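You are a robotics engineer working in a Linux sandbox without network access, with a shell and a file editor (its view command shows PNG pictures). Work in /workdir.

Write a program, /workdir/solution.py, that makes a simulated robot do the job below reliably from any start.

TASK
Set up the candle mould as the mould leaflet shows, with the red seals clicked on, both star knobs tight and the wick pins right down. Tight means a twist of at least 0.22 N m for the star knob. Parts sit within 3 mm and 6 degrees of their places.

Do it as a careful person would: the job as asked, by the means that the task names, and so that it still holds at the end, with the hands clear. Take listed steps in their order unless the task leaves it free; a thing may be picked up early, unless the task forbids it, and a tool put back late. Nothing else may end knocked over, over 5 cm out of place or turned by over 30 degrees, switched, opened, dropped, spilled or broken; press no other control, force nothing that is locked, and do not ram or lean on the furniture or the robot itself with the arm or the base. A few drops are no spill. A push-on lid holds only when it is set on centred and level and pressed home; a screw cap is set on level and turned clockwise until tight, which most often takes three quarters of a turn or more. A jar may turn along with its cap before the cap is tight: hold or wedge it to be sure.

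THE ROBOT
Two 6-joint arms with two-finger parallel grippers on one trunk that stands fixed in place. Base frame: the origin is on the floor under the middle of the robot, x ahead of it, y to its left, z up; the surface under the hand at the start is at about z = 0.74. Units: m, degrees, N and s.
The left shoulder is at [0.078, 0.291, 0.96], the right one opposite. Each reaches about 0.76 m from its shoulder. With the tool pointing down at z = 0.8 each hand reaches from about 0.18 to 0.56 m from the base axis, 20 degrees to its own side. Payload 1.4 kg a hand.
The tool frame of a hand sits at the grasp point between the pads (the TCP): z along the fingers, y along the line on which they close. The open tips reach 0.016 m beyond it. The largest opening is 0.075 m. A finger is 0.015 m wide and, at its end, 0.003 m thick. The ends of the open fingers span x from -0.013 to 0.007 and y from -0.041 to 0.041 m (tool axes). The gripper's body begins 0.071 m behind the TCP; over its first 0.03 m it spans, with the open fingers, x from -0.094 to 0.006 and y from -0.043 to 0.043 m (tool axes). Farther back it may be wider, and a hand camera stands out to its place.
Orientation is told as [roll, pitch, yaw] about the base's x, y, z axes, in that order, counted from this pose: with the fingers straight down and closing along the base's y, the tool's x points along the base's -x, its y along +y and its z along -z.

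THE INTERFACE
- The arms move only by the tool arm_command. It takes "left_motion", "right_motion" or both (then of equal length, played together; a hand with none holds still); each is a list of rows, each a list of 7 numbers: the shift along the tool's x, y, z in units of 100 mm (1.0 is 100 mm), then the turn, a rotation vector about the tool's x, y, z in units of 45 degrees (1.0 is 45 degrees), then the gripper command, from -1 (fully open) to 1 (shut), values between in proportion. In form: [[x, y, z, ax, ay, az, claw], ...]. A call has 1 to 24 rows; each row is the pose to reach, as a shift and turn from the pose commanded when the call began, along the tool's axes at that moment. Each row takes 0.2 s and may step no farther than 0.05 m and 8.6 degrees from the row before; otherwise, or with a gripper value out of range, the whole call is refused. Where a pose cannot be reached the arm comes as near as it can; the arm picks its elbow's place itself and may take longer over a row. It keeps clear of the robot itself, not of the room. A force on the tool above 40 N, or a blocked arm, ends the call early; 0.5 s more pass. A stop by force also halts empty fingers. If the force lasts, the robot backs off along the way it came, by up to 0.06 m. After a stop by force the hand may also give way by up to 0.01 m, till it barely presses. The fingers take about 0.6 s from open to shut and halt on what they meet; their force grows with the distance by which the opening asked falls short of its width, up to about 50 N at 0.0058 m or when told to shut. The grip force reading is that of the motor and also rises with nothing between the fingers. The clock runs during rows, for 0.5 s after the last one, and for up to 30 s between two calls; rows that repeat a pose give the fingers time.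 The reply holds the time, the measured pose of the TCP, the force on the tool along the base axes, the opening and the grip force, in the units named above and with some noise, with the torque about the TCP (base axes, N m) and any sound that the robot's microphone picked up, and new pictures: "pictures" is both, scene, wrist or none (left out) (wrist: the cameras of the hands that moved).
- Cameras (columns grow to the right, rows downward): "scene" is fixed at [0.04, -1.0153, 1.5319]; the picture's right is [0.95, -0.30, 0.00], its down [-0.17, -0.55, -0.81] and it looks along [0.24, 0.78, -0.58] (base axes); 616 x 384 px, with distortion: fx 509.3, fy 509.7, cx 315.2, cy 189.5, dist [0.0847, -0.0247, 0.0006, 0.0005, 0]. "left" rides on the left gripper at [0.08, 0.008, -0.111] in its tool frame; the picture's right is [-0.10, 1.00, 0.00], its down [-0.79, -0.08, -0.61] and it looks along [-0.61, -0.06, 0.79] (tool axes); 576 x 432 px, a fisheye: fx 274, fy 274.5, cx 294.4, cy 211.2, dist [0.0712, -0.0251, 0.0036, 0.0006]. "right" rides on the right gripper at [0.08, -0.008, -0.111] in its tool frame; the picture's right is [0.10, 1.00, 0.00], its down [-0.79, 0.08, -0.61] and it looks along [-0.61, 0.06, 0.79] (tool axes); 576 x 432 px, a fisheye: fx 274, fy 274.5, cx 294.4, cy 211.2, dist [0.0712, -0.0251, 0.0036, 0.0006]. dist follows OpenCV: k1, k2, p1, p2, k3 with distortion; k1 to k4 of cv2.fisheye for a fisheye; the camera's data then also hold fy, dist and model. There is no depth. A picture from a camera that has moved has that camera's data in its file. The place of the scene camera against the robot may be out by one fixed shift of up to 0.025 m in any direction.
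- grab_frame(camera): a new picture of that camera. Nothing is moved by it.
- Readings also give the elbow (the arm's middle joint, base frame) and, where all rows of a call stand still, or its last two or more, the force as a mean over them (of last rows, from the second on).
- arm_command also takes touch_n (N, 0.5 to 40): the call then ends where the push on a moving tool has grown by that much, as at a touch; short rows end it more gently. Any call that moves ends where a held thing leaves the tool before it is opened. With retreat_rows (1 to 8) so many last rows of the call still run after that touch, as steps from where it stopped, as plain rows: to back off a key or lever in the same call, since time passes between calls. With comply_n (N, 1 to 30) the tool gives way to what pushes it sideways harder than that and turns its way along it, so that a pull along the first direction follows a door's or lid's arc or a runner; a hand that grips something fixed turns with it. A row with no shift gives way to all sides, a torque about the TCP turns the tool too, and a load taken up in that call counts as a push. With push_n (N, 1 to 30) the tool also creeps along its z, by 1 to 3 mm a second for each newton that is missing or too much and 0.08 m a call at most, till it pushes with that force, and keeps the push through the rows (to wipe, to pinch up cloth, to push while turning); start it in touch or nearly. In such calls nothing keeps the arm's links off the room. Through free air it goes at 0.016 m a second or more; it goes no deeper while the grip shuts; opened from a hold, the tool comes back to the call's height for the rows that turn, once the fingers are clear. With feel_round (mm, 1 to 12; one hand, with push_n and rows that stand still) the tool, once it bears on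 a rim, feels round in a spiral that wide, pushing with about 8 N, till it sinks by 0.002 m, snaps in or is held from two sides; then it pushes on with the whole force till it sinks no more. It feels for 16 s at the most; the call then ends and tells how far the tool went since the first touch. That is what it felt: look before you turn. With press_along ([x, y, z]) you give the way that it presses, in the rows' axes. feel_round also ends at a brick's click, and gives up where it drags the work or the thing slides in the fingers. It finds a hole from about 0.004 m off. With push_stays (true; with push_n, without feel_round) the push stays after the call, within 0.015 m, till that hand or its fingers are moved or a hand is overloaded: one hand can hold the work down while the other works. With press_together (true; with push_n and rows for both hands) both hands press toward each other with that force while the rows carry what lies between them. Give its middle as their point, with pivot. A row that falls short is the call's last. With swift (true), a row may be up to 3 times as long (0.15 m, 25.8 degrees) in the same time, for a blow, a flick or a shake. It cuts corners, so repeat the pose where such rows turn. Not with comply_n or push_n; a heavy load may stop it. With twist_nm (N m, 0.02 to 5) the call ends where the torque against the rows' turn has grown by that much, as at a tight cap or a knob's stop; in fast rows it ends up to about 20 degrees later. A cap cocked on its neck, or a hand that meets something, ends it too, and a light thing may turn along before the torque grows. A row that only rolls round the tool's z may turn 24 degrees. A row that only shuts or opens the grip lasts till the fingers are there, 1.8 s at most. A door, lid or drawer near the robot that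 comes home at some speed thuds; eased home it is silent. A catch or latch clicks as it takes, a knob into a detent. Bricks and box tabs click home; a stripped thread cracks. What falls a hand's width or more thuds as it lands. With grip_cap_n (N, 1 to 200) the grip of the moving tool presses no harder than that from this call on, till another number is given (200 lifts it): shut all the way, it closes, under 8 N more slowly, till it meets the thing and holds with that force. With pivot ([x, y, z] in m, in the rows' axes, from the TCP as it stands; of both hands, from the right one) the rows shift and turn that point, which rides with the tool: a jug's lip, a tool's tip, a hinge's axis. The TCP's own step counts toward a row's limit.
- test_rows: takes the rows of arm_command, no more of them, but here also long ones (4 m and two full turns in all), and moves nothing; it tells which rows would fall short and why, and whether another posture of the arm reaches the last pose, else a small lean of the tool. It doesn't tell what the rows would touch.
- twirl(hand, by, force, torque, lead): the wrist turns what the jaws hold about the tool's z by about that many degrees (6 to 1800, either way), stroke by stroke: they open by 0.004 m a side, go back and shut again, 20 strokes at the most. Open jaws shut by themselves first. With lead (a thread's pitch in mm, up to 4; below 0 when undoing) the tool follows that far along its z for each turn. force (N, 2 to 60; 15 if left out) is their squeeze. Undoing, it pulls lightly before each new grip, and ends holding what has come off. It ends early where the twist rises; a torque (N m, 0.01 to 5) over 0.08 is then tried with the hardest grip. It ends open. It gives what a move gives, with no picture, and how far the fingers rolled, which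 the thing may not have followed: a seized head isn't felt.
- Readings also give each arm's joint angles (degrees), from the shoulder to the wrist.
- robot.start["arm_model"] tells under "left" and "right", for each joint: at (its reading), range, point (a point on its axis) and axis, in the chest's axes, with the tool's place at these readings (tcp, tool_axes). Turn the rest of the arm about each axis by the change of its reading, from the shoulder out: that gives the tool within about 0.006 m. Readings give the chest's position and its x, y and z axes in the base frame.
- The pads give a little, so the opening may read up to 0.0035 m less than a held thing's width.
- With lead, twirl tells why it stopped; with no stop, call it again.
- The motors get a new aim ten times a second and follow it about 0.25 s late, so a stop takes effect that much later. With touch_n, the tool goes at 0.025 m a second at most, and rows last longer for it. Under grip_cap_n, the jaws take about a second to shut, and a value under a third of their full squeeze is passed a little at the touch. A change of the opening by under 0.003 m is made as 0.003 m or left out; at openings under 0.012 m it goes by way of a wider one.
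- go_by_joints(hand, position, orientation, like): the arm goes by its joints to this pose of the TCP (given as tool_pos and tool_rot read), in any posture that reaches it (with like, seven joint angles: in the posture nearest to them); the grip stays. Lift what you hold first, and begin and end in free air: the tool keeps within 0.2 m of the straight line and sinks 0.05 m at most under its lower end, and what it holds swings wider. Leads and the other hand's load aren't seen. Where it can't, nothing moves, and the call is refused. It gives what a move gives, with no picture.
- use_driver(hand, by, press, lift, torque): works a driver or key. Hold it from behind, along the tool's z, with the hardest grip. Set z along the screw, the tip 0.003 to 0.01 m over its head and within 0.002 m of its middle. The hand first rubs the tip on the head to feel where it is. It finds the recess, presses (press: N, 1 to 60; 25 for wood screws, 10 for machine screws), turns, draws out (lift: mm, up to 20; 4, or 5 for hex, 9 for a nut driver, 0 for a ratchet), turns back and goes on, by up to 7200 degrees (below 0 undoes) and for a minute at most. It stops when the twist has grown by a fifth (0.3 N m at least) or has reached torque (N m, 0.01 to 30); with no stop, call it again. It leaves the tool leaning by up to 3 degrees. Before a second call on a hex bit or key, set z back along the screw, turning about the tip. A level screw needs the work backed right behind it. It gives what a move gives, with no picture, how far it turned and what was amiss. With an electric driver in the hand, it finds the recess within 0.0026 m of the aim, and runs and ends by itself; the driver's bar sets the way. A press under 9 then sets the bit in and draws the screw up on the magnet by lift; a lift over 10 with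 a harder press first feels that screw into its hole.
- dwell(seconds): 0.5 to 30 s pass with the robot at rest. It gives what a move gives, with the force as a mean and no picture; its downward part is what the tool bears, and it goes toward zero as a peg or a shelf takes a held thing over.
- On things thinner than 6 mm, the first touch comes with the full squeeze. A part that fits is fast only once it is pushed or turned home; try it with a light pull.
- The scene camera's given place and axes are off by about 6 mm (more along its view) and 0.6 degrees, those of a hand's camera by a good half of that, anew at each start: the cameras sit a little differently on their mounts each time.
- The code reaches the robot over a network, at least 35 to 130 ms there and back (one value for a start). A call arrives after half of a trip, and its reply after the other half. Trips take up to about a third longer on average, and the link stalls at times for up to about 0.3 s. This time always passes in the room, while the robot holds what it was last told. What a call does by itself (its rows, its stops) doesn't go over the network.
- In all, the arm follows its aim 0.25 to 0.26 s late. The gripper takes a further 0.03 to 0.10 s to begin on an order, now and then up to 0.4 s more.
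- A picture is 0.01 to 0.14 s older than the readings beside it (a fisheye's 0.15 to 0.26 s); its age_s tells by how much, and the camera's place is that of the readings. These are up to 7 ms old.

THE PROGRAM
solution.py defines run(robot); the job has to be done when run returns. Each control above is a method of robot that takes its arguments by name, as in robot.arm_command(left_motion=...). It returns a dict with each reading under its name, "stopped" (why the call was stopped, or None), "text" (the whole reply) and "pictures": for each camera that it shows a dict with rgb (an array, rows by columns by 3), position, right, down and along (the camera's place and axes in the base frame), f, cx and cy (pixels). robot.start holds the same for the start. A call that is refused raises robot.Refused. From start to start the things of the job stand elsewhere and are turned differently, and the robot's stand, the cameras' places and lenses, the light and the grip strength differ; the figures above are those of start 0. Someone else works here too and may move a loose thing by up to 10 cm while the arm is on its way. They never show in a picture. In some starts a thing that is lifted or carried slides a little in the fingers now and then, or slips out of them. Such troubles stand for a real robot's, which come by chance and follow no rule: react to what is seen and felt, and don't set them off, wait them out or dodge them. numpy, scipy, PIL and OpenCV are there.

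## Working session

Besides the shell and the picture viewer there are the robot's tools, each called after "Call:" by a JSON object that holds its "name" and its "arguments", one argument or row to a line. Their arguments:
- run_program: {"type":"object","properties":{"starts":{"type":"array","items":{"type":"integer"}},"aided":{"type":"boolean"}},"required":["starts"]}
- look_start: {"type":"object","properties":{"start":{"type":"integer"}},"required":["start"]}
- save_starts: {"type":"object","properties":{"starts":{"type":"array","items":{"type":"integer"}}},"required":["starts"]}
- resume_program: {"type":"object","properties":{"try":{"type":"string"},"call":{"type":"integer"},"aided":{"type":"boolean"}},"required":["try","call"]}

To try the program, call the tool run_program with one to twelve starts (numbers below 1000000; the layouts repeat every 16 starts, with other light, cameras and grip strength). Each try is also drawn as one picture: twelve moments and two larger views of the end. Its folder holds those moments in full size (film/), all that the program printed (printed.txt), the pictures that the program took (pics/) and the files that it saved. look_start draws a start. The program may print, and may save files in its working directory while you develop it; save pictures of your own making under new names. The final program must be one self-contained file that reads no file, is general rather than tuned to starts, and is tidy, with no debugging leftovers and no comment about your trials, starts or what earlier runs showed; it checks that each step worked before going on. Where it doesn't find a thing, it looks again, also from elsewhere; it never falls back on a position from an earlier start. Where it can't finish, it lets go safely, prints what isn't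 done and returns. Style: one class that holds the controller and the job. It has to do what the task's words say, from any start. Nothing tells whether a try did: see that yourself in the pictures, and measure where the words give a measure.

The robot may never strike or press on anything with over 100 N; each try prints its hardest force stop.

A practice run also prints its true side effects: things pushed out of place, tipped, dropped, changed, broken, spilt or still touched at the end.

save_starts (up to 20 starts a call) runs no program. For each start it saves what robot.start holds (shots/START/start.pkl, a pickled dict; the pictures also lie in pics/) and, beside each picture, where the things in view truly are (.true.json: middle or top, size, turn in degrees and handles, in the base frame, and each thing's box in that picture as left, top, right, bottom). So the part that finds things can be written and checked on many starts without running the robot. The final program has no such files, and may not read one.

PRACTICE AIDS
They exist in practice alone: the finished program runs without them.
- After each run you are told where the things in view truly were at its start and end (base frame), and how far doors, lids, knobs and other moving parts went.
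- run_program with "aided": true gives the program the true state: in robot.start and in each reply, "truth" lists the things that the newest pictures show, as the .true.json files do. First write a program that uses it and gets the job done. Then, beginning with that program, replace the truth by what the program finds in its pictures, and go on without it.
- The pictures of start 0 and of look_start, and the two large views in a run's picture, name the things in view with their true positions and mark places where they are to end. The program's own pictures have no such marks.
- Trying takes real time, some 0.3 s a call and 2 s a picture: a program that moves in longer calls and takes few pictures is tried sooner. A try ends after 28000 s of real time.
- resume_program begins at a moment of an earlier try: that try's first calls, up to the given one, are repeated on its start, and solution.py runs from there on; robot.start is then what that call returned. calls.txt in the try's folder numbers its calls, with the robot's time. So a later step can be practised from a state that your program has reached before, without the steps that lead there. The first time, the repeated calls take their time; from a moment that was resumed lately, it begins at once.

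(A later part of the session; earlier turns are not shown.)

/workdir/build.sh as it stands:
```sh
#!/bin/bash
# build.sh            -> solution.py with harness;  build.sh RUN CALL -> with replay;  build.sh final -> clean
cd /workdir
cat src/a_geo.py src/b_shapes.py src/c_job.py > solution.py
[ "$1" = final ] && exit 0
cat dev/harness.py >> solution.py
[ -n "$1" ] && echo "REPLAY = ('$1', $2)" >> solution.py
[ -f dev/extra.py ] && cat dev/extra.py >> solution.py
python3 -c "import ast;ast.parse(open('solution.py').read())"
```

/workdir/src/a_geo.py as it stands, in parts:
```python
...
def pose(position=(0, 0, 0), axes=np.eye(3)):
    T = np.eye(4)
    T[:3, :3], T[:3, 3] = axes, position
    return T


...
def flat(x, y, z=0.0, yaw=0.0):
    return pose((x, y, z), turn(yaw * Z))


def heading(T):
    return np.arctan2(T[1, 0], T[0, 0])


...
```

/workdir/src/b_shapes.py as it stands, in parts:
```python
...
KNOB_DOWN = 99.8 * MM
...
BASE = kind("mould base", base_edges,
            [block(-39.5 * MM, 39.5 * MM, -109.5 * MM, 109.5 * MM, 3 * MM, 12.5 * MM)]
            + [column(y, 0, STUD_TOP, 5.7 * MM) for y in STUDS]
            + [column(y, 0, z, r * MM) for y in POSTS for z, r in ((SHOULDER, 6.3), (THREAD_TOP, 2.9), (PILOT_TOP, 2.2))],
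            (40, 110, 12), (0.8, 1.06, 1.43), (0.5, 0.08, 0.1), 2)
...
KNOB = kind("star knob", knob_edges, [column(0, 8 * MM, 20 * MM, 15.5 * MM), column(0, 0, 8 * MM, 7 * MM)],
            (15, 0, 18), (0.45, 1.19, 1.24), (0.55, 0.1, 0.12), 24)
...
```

```bash
cd /workdir && sed -n 1,420p src/c_job.py
```

```text
# ---------------------------------------------------------------- the controller and the job

SAFE_HEIGHT = 0.155
OVERSHOOT = 10 * MM
SQUEEZE = 60
RETRIES = 5
STROKE = 23
# The twist read at a knob includes the wrist's friction, so both lie well above the 0.22 N m asked for.
TWIST_AIM, TWIST_ENOUGH = 0.42, 0.32
TILTS = range(0, 41, 5)
PAD = np.array([-3 * MM, 0, 10 * MM])
# Places to look at, from the base (ahead, toward the arm's own side), and the hand's turn for each.
SURVEY = ((0, 0, 0), (0, -0.03, -70), (0.08, 0.08, -30), (0.02, 0.2, -65), (0.1, 0.27, 0), (-0.04, 0.34, -30),
          (-0.14, 0.22, 10), (-0.14, 0.02, 0), (0, 0.03, 70))


def grasp(shape, tilt):
    """The tool's pose on a part: the pads on its axis, across its width, the tips at the shape's `low`."""
    axes = pointing(90 * DEG if shape.long else 0, tilt)
    height = shape.low + (TIP - PAD[2]) * np.cos(tilt) + (0.0055 - PAD[0]) * np.sin(tilt)
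    return pose(height * Z - axes @ PAD, axes)


def upright(T, like=None):
    """T set level, and on the table if it is near it; turned as the pose `like`, if that is given."""
    return flat(*T[:2, 3], T[2, 3] * (T[2, 3] > 3 * MM), heading(T if like is None else like))


def gripping(spot, roll, shape, held):
    """The tool's pose at a part that stands at the spot; a hand that is rolled stays higher."""
    return shifted(spot @ pose(axes=turn(roll * Y)), opening(shape) / 2 * abs(roll) * Z) @ inverse(held)


def opening(shape):
    return min(shape.width + 18 * MM, OPEN)


class CandleMould:
    """Drives the two arms and builds the mould. A step that goes wrong raises RuntimeError."""

    def __init__(self, robot):
        self.robot, self.now = robot, robot.start
        self.parts = [Record(shape=BASE, pose=np.eye(4), loose=False)]
        self.clutter = np.zeros((0, 3))
        self.arms = {}
        for hand in SIDE:
            mount = inverse(self.reading(hand)) @ make_view(self.now["pictures"][hand], hand, OPEN).read
            self.arms[hand] = Record(aim=self.reading(hand), width=OPEN, mount=mount, eye=mount, errors=np.zeros(18),
                                     sights=[], local=np.eye(4), parked=False,
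                                     load=None, gripped=None, held=None, tip=None)

    # ------------------------------------------------------------ where the hands are

    def reading(self, hand):
        turn_read = Rotation.from_euler("xyz", self.now[hand + "_tool_rot"], degrees=True)
        return pose(self.now[hand + "_tool_pos"], turn_read.as_matrix() @ DOWN)

    def tool(self, hand, read=None):
        arm = self.arms[hand]
        return arm.local @ hand_pose(hand, arm.errors, joints(hand, self.reading(hand) if read is None else read))

    def angles(self, hand, T):
        arm = self.arms[hand]
        return hand_angles(hand, arm.errors, inverse(arm.local) @ T)

    def ease(self, hand, T):
        return slack(hand, self.angles(hand, T))

    def shoulder(self, hand):
        return apply(twist(self.arms[hand].errors[:6]) @ inverse(ROUGH_MOULD), arm_root(hand))

    # ------------------------------------------------------------ moving

    def command(self, hand, aims, **options):
        """One call with a row for each of the poses, which are as the robot reads them."""
        arm = self.arms[hand]
        claw = float(np.clip(1 - 2 * arm.width / OPEN, -1, 1))
        steps = [untwist(inverse(arm.aim) @ T) for T in aims]
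        rows = [[*(step[:3] / 0.1).tolist(), *(step[3:] / (45 * DEG)).tolist(), claw] for step in steps]
        self.now = self.robot.arm_command(**{hand + "_motion": rows}, **options)
        arm.aim, arm.parked = aims[-1], False
        if self.now["stopped"] or "push_n" in options or self.lag(hand) > 12 * MM:
            arm.aim = self.reading(hand)
        return not self.now["stopped"]

    def lag(self, hand):
        return np.linalg.norm((self.reading(hand) - self.arms[hand].aim)[:3, 3])

    def move(self, hand, path, step=35 * MM, **options):
        """Follow the poses; False if the robot stopped on the way."""
        aims = [self.arms[hand].aim]
        for T in path:
            start, end = aims[-1], forward(hand, self.angles(hand, T))
            change = untwist(inverse(start) @ end)
            count = int(max(np.linalg.norm(change[:3]) / step, np.linalg.norm(change[3:]) / (8 * DEG))) + 1
            aims += [blend(start, end, (i + 1) / count) for i in range(count)]
        return all(self.command(hand, aims[i:i + 24], **options) for i in range(1, len(aims), 24))

    def go(self, hand, *path, **options):
        if not self.move(hand, path, **options):
            raise RuntimeError(f"the {hand} arm was stopped: {self.now['stopped']}")

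    def catch_up(self, hand):
        """In free air, take most of the joints' lag as lasting, so that the next move makes up for it."""
        arm = self.arms[hand]
        arm.aim = blend(arm.aim, self.reading(hand), 0.6 if self.lag(hand) < 4 * MM else 1)

    def grip(self, hand, width, **options):
        arm = self.arms[hand]
        arm.width = width
        self.command(hand, [arm.aim] * 2, **options)
        return self.now[hand + "_gripper_width"]

    def press(self, hand, force, rows, **options):
        """Press straight down with the force."""
        along = (self.tool(hand)[:3, :3].T @ -Z).tolist()
        self.command(hand, [self.arms[hand].aim] * rows, push_n=force, press_along=along, **options)

    # ------------------------------------------------------------ planning

    def obstacles(self, without=None):
        carried = [arm.load for arm in self.arms.values()] + [without]
        return np.vstack([self.clutter] + [apply(part.pose, part.shape.points) for part in self.parts
                                           if not any(part is other for other in carried)])

    def bulk(self, width, shape=None, held=None):
        """The solids of a hand and of what it holds, each with its pose on the tool."""
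        return [(hand_solids(width) + CAMERA_BODY, np.eye(4))] + ([(shape.solids, held)] if shape else [])

    def lowest(self, T, bulk):
        return min(apply(T @ place, body.corners)[:, 2].min() for solids, place in bulk for body in solids)

    def room(self, T, bulk, points):
        """The distance from the hand to the points that stand higher than its lowest corner."""
        points = points[(points[:, 2] > self.lowest(T, bulk) - MM) & (np.abs(points - T[:3, 3]).max(1) < 0.22)]
        return min(clearance(apply(inverse(T @ place), points), solids) for solids, place in bulk)

    def leaned(self, hand, T, bulk=None, about=None):
        """T leaned outward as far as the arm needs to reach it, and lifted clear if a bulk is given."""
        about = T[:3, 3] if about is None else about
        axis = np.cross(about - self.shoulder(hand), Z)
        for lean in np.arange(0, 61, 3) * DEG:
            P = turned(T, lean * axis / np.linalg.norm(axis), about)
            if bulk:
                P = shifted(P, max(0, SAFE_HEIGHT - self.lowest(P, bulk)) * Z)
            if self.ease(hand, P) > min(lean, 3 * DEG):
                return P
        return None

    def ascent(self, hand, T, bulk):
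        """The way straight up from T to the height at which the hand travels."""
        climb = SAFE_HEIGHT - self.lowest(T, bulk)
        path = [self.leaned(hand, shifted(T, up * Z)) for up in np.arange(0.03, climb - 0.01, 0.03)]
        return path + [self.leaned(hand, T, bulk)]

    def travel(self, hand, goal):
        """Go up, across and down to the goal, clear of all that is known."""
        arm = self.arms[hand]
        arm.local = np.eye(4)
        self.catch_up(hand)
        bulk = self.bulk(self.now[hand + "_gripper_width"], arm.load and arm.load.shape, arm.held)
        up, down = ([T for T in self.ascent(hand, end, bulk) if T is not None] or [end] for end in (self.tool(hand), goal))
        start, end = self.angles(hand, up[-1]), self.angles(hand, down[-1])
        count = int(np.abs(end - start).max() / (7 * DEG)) + 1
        across, points = [], self.obstacles()
        for share in np.arange(1, count) / count:
            T = hand_pose(hand, arm.errors, start + share * (end - start))
            choices = (self.leaned(hand, shifted(T, lift * Z), bulk) for lift in np.arange(0, 0.13, 0.02))
            across.append(next((P for P in choices if P is not None and self.room(P, bulk, points) > 15 * MM), T))
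        self.go(hand, *up, *across, *down[::-1], goal)

    def make_way(self, hand):
        """Park the other hand at its own side."""
        other = next(name for name in SIDE if name != hand)
        if not self.arms[other].parked:
            self.park(other)

    def park(self, hand):
        outward = SIDE[hand] * 50 * DEG
        rest = pose(arm_root(hand) + turn(outward * Z) @ (0.22, 0, 0.06), pointing(outward, 15 * DEG))
        self.travel(hand, hand_pose(hand, self.arms[hand].errors, joints(hand, rest)))
        self.arms[hand].parked = True

    def strain(self, hand, poses):
        """How awkward the tool poses are for the arm; inf if one is out of reach."""
        angles = [self.angles(hand, T) for T in poses]
        ease = min(slack(hand, q) for q in angles)
        return max(0, 15 - ease / DEG) ** 2 / 10 + 2 * abs(angles[0][5]) if ease > 0 else np.inf

    def crowding(self, hand, T, shape, points):
        """How tight it is for the open hand at T and on its way up; inf if it would touch something."""
        bulk = self.bulk(opening(shape))
        path = [T, *self.ascent(hand, T, bulk)]
        room = 0 if any(P is None for P in path) else min(self.room(P, bulk, points) for P in path)
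        blind = clearance(apply(inverse(T), points), LINE_OF_SIGHT) < 0
        return max(0, 16 - room / MM) ** 2 / 5 + 15 * blind if room > 2.5 * MM else np.inf

    def best_turn(self, hand, part, place, held, seating):
        """Of the part's like turns at the place, the one that suits the hand best, and its cost.

        To reach a long part on the table, the hand may also be rolled about the part's length.
        """
        shape, points = part.shape, self.obstacles(without=part)
        points = points[np.abs(points - place[:3, 3])[:, :2].max(1) < 0.25]
        up, options = (shape.gap + OVERSHOOT if seating else shape.rise) * Z, []
        rolls = [a * DEG for a in range(-12, 13, 4) if abs(a) * shape.width < 0.25] if shape.long and not seating else [0]
        for i, roll in product(range(shape.symmetry), rolls):
            spot = place @ flat(0, 0, 0, 2 * np.pi * i / shape.symmetry)
            T = gripping(spot, roll, shape, held)
            options.append(Record(cost=self.strain(hand, [T, shifted(T, up)]) + 3 * abs(roll) / DEG, pose=spot, roll=roll, tool=T))
        best = Record(cost=np.inf, pose=None, roll=0)
        for option in sorted(options, key=lambda option: option.cost):
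            if option.cost < best.cost:
                option.cost += self.crowding(hand, option.tool, shape, points)
                best = option if option.cost < best.cost else best
        return best

    def ways(self, part, place, seating=False):
        """For each hand and tilt of the grasp, the best turn of the part at the place."""
        return {(hand, tilt): self.best_turn(hand, part, place, inverse(grasp(part.shape, tilt * DEG)), seating)
                for hand in SIDE for tilt in TILTS}

    def link(self, part, start, goal, end):
        """The best hand and grasp that serve both where the part is and at the goal."""
        cost, hand, tilt = min((start[key].cost + end[key].cost + key[1], *key) for key in start)
        return Record(cost=cost, hand=hand, held=inverse(grasp(part.shape, tilt * DEG)), part=part,
                      start=start[hand, tilt].pose, roll=start[hand, tilt].roll, goal=goal)

    def plan(self, shape, goals):
        """Which loose part goes next to which goal, and how, so that the rest suit each other too."""
        parts = [part for part in self.parts if part.shape is shape and part.loose]
        starts = [self.ways(part, part.pose) for part in parts]
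        ends = [self.ways(parts[0], goal, seating=True) for goal in goals]
        choices = [[self.link(part, start, goals[i], ends[i]) for part, start, i in zip(parts, starts, order)]
                   for order in permutations(range(len(goals)))]
        best = min(choices, key=lambda plans: sum(min(plan.cost, 1000) for plan in plans))
        return min(best, key=lambda plan: plan.cost)

    # ------------------------------------------------------------ looking

    def look(self, hand):
        """A picture from the hand's camera, once the hand is at rest."""
        arm = self.arms[hand]
        for _ in range(4):
            before = self.reading(hand)
            self.command(hand, [arm.aim], pictures="wrist")
            if np.linalg.norm((self.reading(hand) - before)[:3, 3]) < 0.7 * MM:
                break
        view = make_view(self.now["pictures"][hand], hand, self.now[hand + "_gripper_width"])
        view.angles = joints(hand, self.reading(hand))
        return self.place_view(view)

    def place_view(self, view):
        arm = self.arms[view.hand]
        view.tool = arm.local @ hand_pose(view.hand, arm.errors, view.angles)
        view.camera = view.tool @ arm.eye
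        view.held = [(arm.load.shape.solids, view.tool @ arm.held, 1.5 * MM)] if arm.load else []
        return view

    def blockers(self, without):
        carried = [arm.load for arm in self.arms.values()] + [without]
        return [(part.shape.solids, part.pose, 0.7 * MM) for part in self.parts
                if not any(part is other for other in carried)]

    def learn(self, view, found):
        """Take a sight of the base into the arm's calibration."""
        arm = self.arms[view.hand]
        play = JOINT_PLAY * np.r_[np.cross(self.shoulder(view.hand), Z), Z]
        weights = np.linalg.cholesky(np.linalg.inv(found.covariance + np.diag(ARM_SCATTER ** 2) + np.outer(play, play))).T
        arm.sights.append(Record(angles=view.angles, camera=inverse(found.pose) @ view.camera, weights=weights))
        arm.errors = calibrate(view.hand, arm.errors, arm.eye, arm.sights)

    def take_bearing(self, view):
        """Correct the hand's pose, for the work at this spot, by the uppermost long part of the mould."""
        arm = self.arms[view.hand]
        arm.local = np.eye(4)
        guide = max((part for part in self.parts if part.shape.long and not part.loose), key=lambda part: part.pose[2, 3])
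        found = fit([self.place_view(view)], guide.shape, guide.pose, spread(1, 1, 0.25, 0.25), reaches=(6, 4, 3, 2, 1.5),
                    others=self.blockers(guide))
        if found.score > 0.5 and found.seen > 60:
            camera = guide.pose @ inverse(found.pose) @ view.camera
            if guide.shape is BASE:
                self.learn(view, found)
            arm.local = camera @ inverse(self.place_view(view).camera)
        self.place_view(view)

    def viewpoint(self, hand, target, swing, height=0.21):
        """A tool pose that shows the target; the hand is turned by swing from the arm's own direction."""
        toward = target - self.shoulder(hand)
        yaw = np.arctan2(toward[1], toward[0]) + swing
        T = pose(target + turn(yaw * Z) @ (-0.02, 0, height), pointing(yaw))
        return self.leaned(hand, T, self.bulk(OPEN), about=target)

    def tour(self, hand):
        """Pictures of the arm's side of the table; those that show the base also calibrate the arm."""
        arm, views = self.arms[hand], []
        self.make_way(hand)
        self.grip(hand, OPEN)
        for x, y, swing in SURVEY:
            T = self.viewpoint(hand, np.array([x, SIDE[hand] * y, 0]), SIDE[hand] * swing * DEG)
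            if T is None:
                continue
            self.travel(hand, T)
            views.append(self.look(hand))
            places = search(views[-1:], BASE, (-0.2, 0.2, -0.3, 0.3), 1) if len(arm.sights) < 3 else [(1, np.eye(4))]
            for _, guess in places:
                found = fit(views[-1:], BASE, guess, spread(12, 12, 3, 3), reaches=(14, 10, 7, 5, 3, 2, 1.5))
                if found.score > 0.6 and found.seen > 200:
                    self.learn(views[-1], found)
        if len(arm.sights) < 4:
            raise RuntimeError(f"the {hand} hand does not see the mould base")
        arm.eye = find_fingertips(views, arm.mount)
        arm.errors = calibrate(hand, arm.errors, arm.eye, arm.sights)
        return [self.place_view(view) for view in views]

    def measure(self, views, shape, guess, sigma, part=None, reaches=(5, 3, 2, 1.5)):
        """Fit a shape to the views that are nearest to the guess."""
        views = sorted(views, key=lambda view: np.linalg.norm(view.camera[:3, 3] - guess[:3, 3]))[:6]
        turns = (-20, 0, 20) if shape is KNOB else (0,)
        fits = [fit(views, shape, guess @ flat(0, 0, 0, a * DEG), sigma, None, reaches, self.blockers(part)) for a in turns]
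        return max(fits, key=lambda found: found.score)

    def find(self, views, shape, count):
        """Add so many loose parts of a shape to those known, as far as the views show them."""
        if shape is PIN:
            guesses = [part.pose @ flat(0, y * MM, 6 * MM) for part in self.parts if part.shape is STAND for y in (-23.5, 23.5)]
        else:
            guesses = [guess for _, guess in search(views, shape, WORK_AREA, count + 2)]
        fits = [self.measure(views, shape, guess, spread(4, 2, 0.3, 8)) for guess in guesses]
        for found in sorted(fits, key=lambda found: -found.score):
            apart = all(np.linalg.norm((part.pose - found.pose)[:2, 3]) > 18 * MM for part in self.parts)
            if count and apart and found.score > 0.5 and found.seen > 40:
                self.parts.append(Record(shape=shape, pose=found.pose, loose=True))
                count -= 1

    def survey(self):
        views = self.tour("right") + self.tour("left")
        for shape, count in ((STAND, 1), (TUBE, 2), (SEAL, 2), (PLATE, 1), (KNOB, 2), (BAR, 1), (PIN, 2)):
            self.find(views, shape, count)
        self.clutter = find_clutter(views, self.parts)

    def follow(self, view, part):
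        """Measure a loose part anew; False if the view doesn't show it where it was."""
        found = self.measure([view], part.shape, upright(part.pose), spread(3, 1, 0.3, 4), part, (10, 7, 5, 3, 2, 1.5))
        if found.score > 0.45:
            part.pose = found.pose
        return found.score > 0.45

    def seek(self, hand, part):
        """Look for a part that has left its place, from several sides."""
        self.parts = [other for other in self.parts if other is not part]
        count, views = len(self.parts), []
        for swing in (0, -55, 55):
            T = self.viewpoint(hand, part.pose[:3, 3] * (1, 1, 0), swing * DEG)
            if T is not None:
                self.travel(hand, T)
                views.append(self.look(hand))
                if len(views) > 1:
                    self.find(views, part.shape, 1)
            if len(self.parts) > count:
                return
        raise RuntimeError(f"the {part.shape.name} is not to be found")

    # ------------------------------------------------------------ taking and bringing

    def holds(self, hand):
        load = self.arms[hand].load
        return load is not None and abs(self.now[hand + "_gripper_width"] + MM - load.shape.width) < 5 * MM

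    def measure_load(self, view, afresh=True):
        """Measure how the part sits in the fingers. A pin's tip is sought afresh only well above its hole."""
        arm = self.arms[view.hand]
        shape, view.held = arm.load.shape, []
        sigma = np.array([1.5 * MM, 0.6 * MM, 1.5 * MM, 0.7 * DEG, 2 * DEG, 1 * DEG])
        found = fit([view], shape, view.tool @ arm.gripped, sigma, view.tool @ pose(PAD), (10, 7, 5, 3, 2, 1.5),
                    self.blockers(None), start=view.tool @ arm.held)
        if found.score < 0.25 or not self.holds(view.hand):
            raise RuntimeError(f"the {shape.name} does not show in the fingers")
        if shape is PIN:
            if arm.tip is not None:
                found.pose = pin_toward(view, found.pose, arm.tip)
            tip = find_pin_tip(view, found.pose) if afresh else None
            if tip is not None:
                arm.tip, found.pose = tip, pin_toward(view, found.pose, tip)
        arm.held = inverse(view.tool) @ found.pose
        self.place_view(view)

    def take(self, plan):
        """Pick the part up as planned."""
        hand, arm, part, shape = plan.hand, self.arms[plan.hand], plan.part, plan.part.shape
        part.pose, T = plan.start, gripping(plan.start, plan.roll, shape, plan.held)
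        self.make_way(hand)
        self.travel(hand, self.ascent(hand, shifted(T, 30 * MM * Z), self.bulk(opening(shape)))[-1])
        self.grip(hand, opening(shape))
        for _ in range(2):
            if not self.follow(self.look(hand), part):
                raise RuntimeError(f"the {shape.name} is not where it was")
            T = gripping(upright(part.pose, None if shape.long else plan.start), plan.roll, shape, plan.held)
            self.catch_up(hand)
            self.go(hand, *self.descent(hand, shifted(T, (shape.top - shape.low + 12 * MM) * Z)), step=20 * MM)
        self.go(hand, shifted(T, 4 * MM * Z), step=5 * MM, touch_n=12)
        self.catch_up(hand)
        self.go(hand, T, step=2 * MM)
        self.grip(hand, 0, grip_cap_n=SQUEEZE)
        arm.load, arm.tip = part, None
        arm.gripped = arm.held = inverse(self.tool(hand)) @ upright(part.pose) @ pose(axes=turn(plan.roll * Y))
        if not self.holds(hand):
            raise RuntimeError(f"the fingers missed the {shape.name}")
        self.go(hand, shifted(T, (shape.rise if part.pose[2, 3] < 10 * MM else shape.gap) * Z), step=6 * MM)
        self.measure_load(self.look(hand))

    def descent(self, hand, T):
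        """The way straight down to T from the hand's height."""
        arm = self.arms[hand]
        path = self.ascent(hand, T, self.bulk(arm.width))[::-1]
        return [P for P in path if P is not None and P[2, 3] < self.tool(hand)[2, 3] - 10 * MM] + [T]

    def bring(self, hand, goal):
```

```bash
cd /workdir && sed -n 420,600p src/c_job.py; echo ------; cat dev/harness.py; echo -----; cat tl.sh; cat dev/ed.py; ls; ls dev
```

```text
    def bring(self, hand, goal):
        """Lower the held part into its goal, anew if it catches; gives the goal as the part is turned."""
        arm, shape = self.arms[hand], self.arms[hand].load.shape
        goal = self.best_turn(hand, arm.load, goal, arm.held, True).pose
        if goal is None:
            raise RuntimeError(f"the {shape.name} sits too far askew in the fingers")
        near, high = (shifted(goal, (shape.gap + more) * Z) for more in (0, OVERSHOOT))
        self.travel(hand, high @ inverse(arm.held))
        for _ in range(RETRIES):
            self.line_up(hand, high, 1.5 * MM if shape is PIN else np.inf, True)
            self.steer(hand, near)
            self.line_up(hand, near, 0.7 * MM, False)
            if any(self.lower(hand, shifted(goal, -2 * MM * Z), 5) < shape.proud + 2 * MM for _ in range(2)):
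                return goal
            self.go(hand, high @ inverse(arm.held), step=5 * MM)
        raise RuntimeError(f"the {shape.name} does not go into its place")

    def steer(self, hand, place):
        self.catch_up(hand)
        self.go(hand, place @ inverse(self.arms[hand].held), step=3 * MM)

    def line_up(self, hand, place, within, afresh):
        """Look and correct till the held part is at the place."""
        arm = self.arms[hand]
        for attempt in range(5):
            if attempt:
                self.steer(hand, place)
            view = self.look(hand)
            self.take_bearing(view)
            self.measure_load(view, afresh)
            miss = untwist(inverse(place) @ view.tool @ arm.held)
            if max(np.linalg.norm(miss[:2]), abs(miss[2]) / 4, np.abs(miss[3:]).max() * 0.07) < within:
                return

    def load_pose(self, hand):
        return self.tool(hand) @ self.arms[hand].held

    def lower(self, hand, place, force, step=3 * MM):
        """Lower the held part to the place, or till it meets the force; gives how far above the place it is."""
        self.move(hand, [place @ inverse(self.arms[hand].held)], step=step, touch_n=force)
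        return (self.load_pose(hand) - place)[2, 3]

    def release(self, hand):
        """Let go without pressing, and rise till the fingers are clear of the part."""
        arm = self.arms[hand]
        for _ in range(6):
            force = self.now[hand + "_wrist_force"][2]
            if force > 8:
                self.command(hand, [shifted(arm.aim, (force - 4) / 2 * MM * Z)])
        part = arm.load
        part.pose, arm.load = self.load_pose(hand), None
        self.grip(hand, opening(part.shape))
        self.go(hand, shifted(self.tool(hand), (part.shape.top - part.shape.low + 16 * MM) * Z), step=10 * MM)
        arm.aim = self.reading(hand)
        return part

    def check(self, hand, part, goal):
        """See that the part sits at its goal."""
        view = self.look(hand)
        self.take_bearing(view)
        found = self.measure([view], part.shape, goal, spread(1.5, 2, 2, 2), part, (8, 5, 3, 2, 1.5))
        part.pose, part.loose = goal, False

    # ------------------------------------------------------------ the star knobs

    def sweep(self, hand, tilt, knob):
        """The longest run of tool poses, clockwise round the post, through which the hand can turn the knob."""
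        bulk, points = self.bulk(opening(KNOB)), self.obstacles(without=knob)
        poses = [knob.pose @ flat(0, 0, 4 * MM, -yaw) @ grasp(KNOB, tilt) for yaw in np.arange(0, 360, 7.5) * DEG]
        free = [self.ease(hand, T) > 4 * DEG and self.room(T, bulk, points) > 3 * MM for T in poses]
        runs = [[T for _, T in run] for ok, run in groupby(zip(free * 2, poses * 2), key=lambda pair: pair[0]) if ok]
        longest = max(runs, key=len, default=[])
        return longest[max(0, len(longest) - STROKE) // 2:][:STROKE]

    def fit_knob(self, knob):
        """Screw the knob down stroke by stroke, with the hand and grasp that give the longest strokes."""
        goal = knob.pose = flat(*knob.pose[:2, 3], KNOB_DOWN)
        sweeps = {(other, tilt): self.sweep(other, tilt * DEG, knob) for other in SIDE for tilt in TILTS}
        hand, tilt = max(sweeps, key=lambda key: len(sweeps[key]) - key[1] / 4 - 2 * self.arms[key[0]].parked)
        arc, above = sweeps[hand, tilt], 30 * MM * Z
        if len(arc) < 5:
            raise RuntimeError("no hand has room to turn the star knob")
        self.make_way(hand)
        self.travel(hand, shifted(arc[0], above))
        self.grip(hand, opening(KNOB))
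        self.take_bearing(self.look(hand))
        self.catch_up(hand)
        self.go(hand, arc[0], step=5 * MM)
        down = tight = False
        for _ in range(STROKE * 20 // len(arc)):
            self.grip(hand, 0, grip_cap_n=SQUEEZE if down else 35)
            if down:
                tight = self.tighten(hand, arc)
            down = not down and not self.move(hand, arc[1:], twist_nm=0.2)
            self.grip(hand, opening(KNOB))
            if tight:
                break
            at = np.argmin([np.linalg.norm(T - self.tool(hand)) for T in arc])
            self.go(hand, *arc[at::-1])
        self.go(hand, shifted(self.tool(hand), above), step=10 * MM)
        if not tight:
            raise RuntimeError("the star knob does not come tight")
        self.check(hand, knob, goal)

    def tighten(self, hand, arc):
        """Turn on in small steps while the twist is read; True if the knob has borne enough."""
        torques, borne = [0.0], 0.0
        for T in [blend(A, B, share) for A, B in zip(arc[:8], arc[1:]) for share in (0.5, 1)]:
            self.go(hand, T, T)
            torques.append(self.now[hand + "_ft_torque"][2])
            borne = max(borne, min(torques[-2:]))
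            if borne > TWIST_AIM:
                break
        return borne > TWIST_ENOUGH

    # ------------------------------------------------------------ the job

    def vacant(self, shape):
        seated = [part.pose for part in self.parts if part.shape is shape and not part.loose]
        return [place for place in shape.places if all(abs(T[1, 3] - place[1, 3]) > 20 * MM for T in seated)]

    def fit_part(self, hand, goal):
        """Press the held part home and let go of it."""
        shape = self.arms[hand].load.shape
        self.press(hand, shape.push, 12 if shape is SEAL else 6)
        self.check(hand, self.release(hand), goal)

    def recover(self, hand, part):
        arm = self.arms[hand]
        if self.holds(hand):
            raise SystemError("held")
        if arm.load:
            part.pose, arm.load = self.load_pose(hand), None
        self.grip(hand, OPEN)
        self.seek(hand, part)

    def install(self, shape):
        """Put the parts of one kind in their places."""
        for _ in range(len(shape.places) + RETRIES):
            goals = self.vacant(shape)
            if not goals:
                return
            plan = self.plan(shape, goals)
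            if plan.cost == np.inf:
                raise SystemError(f"no hand can bring the {shape.name} to its place")
            try:
                self.take(plan)
                self.fit_part(plan.hand, self.bring(plan.hand, plan.goal))
            except RuntimeError as trouble:
                print(f"{trouble}; trying again")
                self.recover(plan.hand, plan.part)
        raise SystemError

    def run(self):
        self.survey()
        for shape in (SEAL, TUBE, PLATE, KNOB):
            self.install(shape)
        for knob in [part for part in self.parts if part.shape is KNOB and part.pose[2, 3] > KNOB_DOWN + MM]:
            self.fit_knob(knob)
        for shape in (BAR, PIN):
            self.install(shape)
        for hand in SIDE:
            self.park(hand)


def run(robot):
    CandleMould(robot).run()
------


# ================= dev harness (never part of the final file)
import pickle as _pk, os as _os, traceback as _tb, time as _time
REPLAY = None
_LOG, _TXT, _FITS, _JOB = [], [], [], []
def _say(*a): _TXT.append(' '.join(str(x) for x in a))
def _f(a, k=1, n=1): return '[' + ' '.join(f'{x*k:.{n}f}' for x in np.ravel(a)) + ']'
def _six(T): u = untwist(T); return _f(u[:3], 1e3) + _f(u[3:], 1 / DEG)
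def _load(folder):
    L = _pk.load(open(folder + '/log.pkl', 'rb'))
    for n, k, o in L:
        for c, p in (o.get('pictures') or {}).items():
            if 'png' in p: p['rgb'] = cv2.imdecode(p['png'], 1)
    return L
_STATES = {}
def _shapes(): return {s.name: s for s in (BASE, SEAL, TUBE, PLATE, KNOB, BAR, PIN, STAND)}
class _P(_pk.Pickler):
    def persistent_id(s, o): return o.name if isinstance(o, Record) and hasattr(o, 'edges') else None
class _U(_pk.Unpickler):
    def persistent_load(s, n): return _shapes()[n]
import io as _io
def _snap(j):
    b = _io.BytesIO(); _P(b).dump({k: v for k, v in vars(j).items() if k not in ('robot', 'now')}); _STATES[len(_LOG) - 1] = b.getvalue(); _say('   SNAP', len(_LOG) - 1)
def _restore(j, folder, n): vars(j).update(_U(_io.BytesIO(_pk.load(open(f'/workdir/runs/{folder}/states.pkl', 'rb'))[n])).load())
class _Done(BaseException): pass
class _Robot:
    def __init__(s, robot, old=()):
        s.r, s.old, s.base = robot, list(old), np.zeros(3); s.Refused = getattr(robot, 'Refused', Exception)
        s.start = s.old[0][2] if s.old else robot.start; s.keep('start', {}, s.start)
    def keep(s, name, k, o):
        o2 = dict(o); o2['pictures'] = {}
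        for c, p in (o.get('pictures') or {}).items():
            p['n'] = len(_LOG); q = {a: b for a, b in p.items() if a != 'rgb'}
            if s.r is not None and 'png' not in q: q['png'] = cv2.imencode('.png', p['rgb'], [cv2.IMWRITE_PNG_COMPRESSION, 1])[1]
            o2['pictures'][c] = q
        _LOG.append((name, k, o2))
    def __getattr__(s, name):
        def call(**k):
            i = len(_LOG)
            if i < len(s.old):
                o = s.old[i][2]
                if s.old[i][0] != name: _say('DIVERGED', i, name, s.old[i][0]); raise _Done()
            elif s.r is None: raise _Done()
            else: o = getattr(s.r, name)(**k)
            s.keep(name, k, o)
            h = k.get('hand') or ('left' if 'left_motion' in k else 'right')
            if h + '_tool_pos' in o and _JOB:
                j = _JOB[0]; keep = j.now; j.now = o; T = j.tool(h); a = j.arms[h]; j.now = keep
                extra = [l for l in o['text'].split('\n') if l and not l.startswith(('left_', 'right_', 'chest', 'clock', 'left joints allow', 'right joints allow'))]
                opts = {a: (np.round(b, 2).tolist() if not isinstance(b, str) else b) for a, b in k.items() if 'motion' not in a and a not in ('hand', 'pictures')}
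                ry = Rotation.from_matrix(T[:3, :3] @ DOWN).as_euler('ZYX')
                _say(f"#{i} {o['clock']:.0f}s {h[0]} {name[:5]}{len(k.get(h + '_motion', []))}{'P' if o.get('pictures') else ''}", opts or '', _f(T[:3, 3], 1e3), _f(ry, 1 / DEG, 0),
                     ('load' + _six(T @ a.held)) if a.load else '', 'F', _f(o[h + '_wrist_force'], 1, 0), _f(o[h + '_ft_torque'], 1, 2), f"w{o[h + '_gripper_width'] * 1e3:.1f} {o[h + '_finger_force']:.0f}N", o['stopped'] or '', ' | '.join(extra)[:300])
                if o.get('truth'):
                    for t in o['truth']:
                        if t['name'] == 'mould base': s.base = np.array([*t['centre'][:2], .74])
                    for t in o['truth']:
                        if a.load and a.load.shape.name in t['name'] and np.linalg.norm(np.array(t['centre']) - s.base - T[:3, 3]) < .1:
                            _say('      true', t['name'], _f(np.array(t['centre']) - s.base, 1e3, 0), t['yaw'], t['tilt'], 'foot', round(t['foot_top_z'][0] * 1e3 - 740))
            return o
        return call
_mv, _fit, _run = make_view, fit, run
def make_view(picture, hand, width):
    v = _mv(picture, hand, width); v.n = picture.get('n'); v.rgb = picture['rgb']; return v
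def fit(views, shape, guess, sigma, about=None, reaches=(5, 3, 2, 1.5), others=(), start=None):
    r = _fit(views, shape, guess, sigma, about, reaches, others, start)
    _FITS.append(Record(views=[Record(**vars(v)) for v in views], shape=shape, r=r, others=others, guess=guess)) if _KEEP else None
    d = r.pose[:3, 3] - guess[:3, 3]
    _say(f'   fit{len(_FITS) - 1 if _KEEP else ""} {shape.name} v{[v.n for v in views]} s{r.score:.2f}/{r.seen} b{r.blur:.1f}', _six(r.pose), 'd', _f(d, 1e3), _f(untwist(r.pose @ inverse(guess))[3:], 1 / DEG))
    return r
_KEEP = _TRUTH = False
def _wrap(name):
    f = getattr(CandleMould, name)
    def g(s, *a, **k):
        if name == '__init__': _JOB[:] = []
        else: _say('>>', name, *[x.shape.name if hasattr(x, 'loose') else x.name if hasattr(x, 'name') else x for x in a if isinstance(x, str) or hasattr(x, 'loose') or hasattr(x, 'edges')])
        if name in ('plan', 'bring', 'line_up') or name.startswith('fit_'): _snap(s)
        if name == '__init__' and REPLAY:
            s.robot, s.now = a[0], a[0].start; return _JOB.append(s)
        if name == 'survey' and REPLAY:
            _restore(s, *REPLAY); return globals().get('RESUMED', lambda s: 0)(s)
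        try: r = f(s, *a, **k)
        except RuntimeError as e: _say('!!', name, e); raise
        if name == '__init__': _JOB.append(s)
        if name == 'plan': _say('   plan', r.hand, f'cost {r.cost:.0f}', 'tilt', 180 - round(slant(r.held) / DEG), 'from', _f(r.part.pose[:2, 3], 1e3, 0), 'to', _f(r.goal[:2, 3], 1e3, 0))
        if name == 'survey':
            for p in s.parts: _say('   part', p.shape.name, _six(p.pose))
            for h, a in s.arms.items(): _say('   arm', h, len(a.sights), _f(a.errors[6:12], 1 / DEG), _f(a.errors[12:15], 1e3), _six(a.eye @ inverse(a.mount)))
        return r
    setattr(CandleMould, name, g)
for _n in list(vars(CandleMould)):
    if _n in ('__init__', 'survey', 'plan', 'take', 'bring', 'release', 'seek', 'install', 'line_up') or _n.startswith(('fit_', 'tighten', 'recover', 'relay', 'check')): _wrap(_n)
def run(robot):
    t = _time.process_time()
    try:
        if REPLAY:
            _LOG.extend([('old', {}, {})] * REPLAY[1]); _say('RESUME', REPLAY)
        _run(_Robot(robot))
    except _Done: pass
    except Exception: print(_tb.format_exc()[-300:]); _say(_tb.format_exc())
    finally:
        _say('cpu', _time.process_time() - t)
        _pk.dump(_LOG, open('log.pkl', 'wb')); _pk.dump(_STATES, open('states.pkl', 'wb')); open('log.txt', 'w').write('\n'.join(_TXT) + '\n')
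-----
#!/bin/bash
# tl.sh RUN [from-pattern] [n] : log from the first line matching
awk -v p="${2:->> fit_seal}" 'f||$0~p{f=1;print}' /workdir/runs/$1/log.txt | head -${3:-200} | sed -e 's/arm_c/c/; s/  */ /g; s/mould //' | cut -c1-230
# tiny edit helpers:  from ed import *;  sub('c_job', old, new);  cut('c_job', first_marker, next_marker, new)
import glob
def path(f): return (glob.glob(f'/workdir/src/{f}*.py') or [f'/workdir/dev/{f}.py'])[0]
def sub(f,old,new):
    s=open(path(f)).read();assert s.count(old)==1,(s.count(old),old);open(path(f),'w').write(s.replace(old,new))
def cut(f,a,b,new):
    s=open(path(f)).read();assert s.count(a)==1,(s.count(a),a);i=s.index(a);j=s.index(b,i+1) if b else len(s);open(path(f),'w').write(s[:i]+new+s[j:])
build.sh
dev
mont.py
pics
runs
shots
solution.py
src
start0
tl.sh
up.py
v
b1.py
b2.py
c1.pkl
c1.py
c2.py
c3.pkl
c3.py
c4.py
c_job_v1.py
c_job_v2.py
cmd.py
col.py
dims.py
e1.py
e2.py
ed.py
f2.py
f3.py
feas.py
fits_015_start5.pkl
g0.py
g1.py
harness.py
kin0.py
lay.py
m1.pkl
m1.py
m2.py
m3.py
old.py
p1.py
p2.py
rp.py
s1.py
t1.pkl
t1.py
t2.py
t3.py
t4.py
t5.py
t6.pkl
t6.py
t7.py
xlib.py
```

```bash
cd /workdir && ls runs | tail -5 && cat > dev/extra.py <<'EOF'


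def RESUMED(s):
    for a in s.arms.values():
        a.gripped = a.tip = None
    for p in s.parts:
        if not p.loose and p.shape is not BASE:
            near = min(p.shape.places, key=lambda T: abs(T[1, 3] - p.pose[1, 3]))
            p.pose = flat(*near[:2, 3], KNOB_DOWN if p.shape is KNOB else near[2, 3], 0 if p.shape.long else heading(p.pose))
EOF
./build.sh 015_start5 493; cat dev/rp.py
```

```text
014_start0
015_start0
015_start5
016_start3
017_start3
# offline replay: from rp import *; replay('005_start0'); show(fit numbers)
import sys
exec(''.join(open('/workdir/'+f).read() for f in('src/a_geo.py','src/b_shapes.py','src/c_job.py','dev/harness.py')))
np.set_printoptions(precision=2,suppress=True,linewidth=200)
def replay(folder,upto=None):
    global _KEEP
    _KEEP=True;_LOG.clear();_TXT.clear();_FITS.clear()
    L=_load('/workdir/runs/'+folder)
    try: _run(_Robot(None,L[:upto+1] if upto else L))
    except _Done: pass
    except RuntimeError as e: print('RuntimeError',e)
    open('/workdir/v/replay.txt','w').write('\n'.join(_TXT)+'\n');return _JOB[0]
def overlay(F,i=0,size=520,pad=25):
    v=F.views[i];e=visible_edges(v,F.shape,F.r.pose,F.others);u=project(v,apply(inverse(v.camera)@F.r.pose,e[:,:3] if len(e) else F.shape.points))
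    c=(u.min(0)+u.max(0))/2;h=(u.max(0)-u.min(0)).max()/2+pad;s=size/(2*h)
    im=cv2.warpAffine(v.rgb[...,::-1],np.array([[s,0,size/2-s*c[0]],[0,s,size/2-s*c[1]]]),(size,size),flags=cv2.INTER_CUBIC)
    if len(e):
        q,n,w=match_edges(v,inverse(v.camera)@F.r.pose,e,1.5);good=(abs(((u-q)*n).sum(1))<.9)&(w>.5)
        for p,g in zip(u,good): cv2.circle(im,tuple(np.round((p-c)*s+size/2).astype(int)),1,(255,255,0) if g else (255,0,255),-1)
    cv2.putText(im,f'{v.n} {F.shape.name} {F.r.score:.2f}',(4,16),0,.55,(0,255,255),1);return im
def show(nums,cols=3,size=520,out='/workdir/v/a.png'):
    t=[overlay(_FITS[n],0,size) if np.isscalar(n) else overlay(_FITS[n[0]],n[1],size) for n in nums]
    while len(t)%cols: t.append(0*t[0])
    cv2.imwrite(out,np.vstack([np.hstack(t[i:i+cols]) for i in range(0,len(t),cols)]))
def fits(): return _FITS
if __name__=='__main__':
    replay(sys.argv[1],int(sys.argv[2]) if len(sys.argv)>2 else None)
    if len(sys.argv)>3: show(eval(sys.argv[3]))
```

Call:
{"name": "resume_program", "arguments": {
  "try": "015_start5",
  "call": 493,
  "aided": true
}}

```text
start 5: the program ran to its end; ended at 1023 s after 76 calls; force stops 0; side effects: cm pin is still touched; picture: runs/018_start5/film.png
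truly, at the start (base frame, m): mould tube middle [0.554, 0.018, 0.78], turned 177.0 degrees; wick pin middle [0.563, -0.378, 0.811], turned -91.0 degrees; mould tube middle [0.551, -0.169, 0.78], turned -17.0 degrees; wick pin middle [0.56, -0.425, 0.811], turned -91.0 degrees; pouring plate middle [0.3, -0.059, 0.747], turned 60.0 degrees; wick bar middle [0.325, -0.332, 0.746], turned -94.0 degrees; mould seal middle [0.305, 0.095, 0.75], turned -57.0 degrees; star knob middle [0.543, -0.311, 0.75], turned -68.0 degrees; mould seal middle [0.451, -0.001, 0.75], turned -95.0 degrees; star knob middle [0.417, -0.431, 0.75], turned 174.0 degrees; scrap tray middle [0.42, -0.61, 0.752], turned -90.0 degrees; wing nut middle [0.46, -0.726, 0.885], turned -90.0 degrees; pin block middle [0.562, -0.401, 0.762], turned -92.0 degrees; mould base middle [0.435, -0.175, 0.806], turned -90.0 degrees; brass link middle [0.513, 0.363, 0.76], turned -90.0 degrees; reed cap middle [0.46, -0.855, 0.863], turned -90.0 degrees
truly, at the end (base frame, m): mould tube middle [0.435, -0.145, 0.794], turned 148.0 degrees; wick pin middle [0.436, -0.208, 0.953], turned -30.0 degrees; mould tube middle [0.435, -0.205, 0.794], turned 104.0 degrees; wick pin middle [0.56, -0.425, 0.811], turned -92.0 degrees; pouring plate middle [0.436, -0.174, 0.842], turned 90.0 degrees; wick bar middle [0.435, -0.176, 0.866], turned 90.0 degrees; mould seal middle [0.435, -0.145, 0.765], turned -135.0 degrees; star knob middle [0.435, -0.082, 0.85], turned -130.0 degrees; mould seal middle [0.435, -0.205, 0.764], turned -134.0 degrees; star knob middle [0.435, -0.268, 0.85], turned 110.0 degrees; mould base middle [0.435, -0.175, 0.806], turned -90.0 degrees; pin block middle [0.562, -0.401, 0.762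], turned -92.0 degrees; mould leaflet middle [0.759, -0.136, 0.873], turned -97.0 degrees; brass link middle [0.513, 0.407, 0.76], turned -90.0 degrees; brass link middle [0.513, 0.363, 0.76], turned -90.0 degrees
the wick pin does not go into its place; trying again
 "solution.py", line 1232, in install
    self.recover(plan.hand, plan.part)
    ~~~~~~~~~~~~^^^^^^^^^^^^^^^^^^^^^^
  File "solution.py", line 1331, in g
    try: r = f(s, *a, **k)
             ~^^^^^^^^^^^^
  File "solution.py", line 1212, in recover
    raise SystemError("held")
SystemError: held
```

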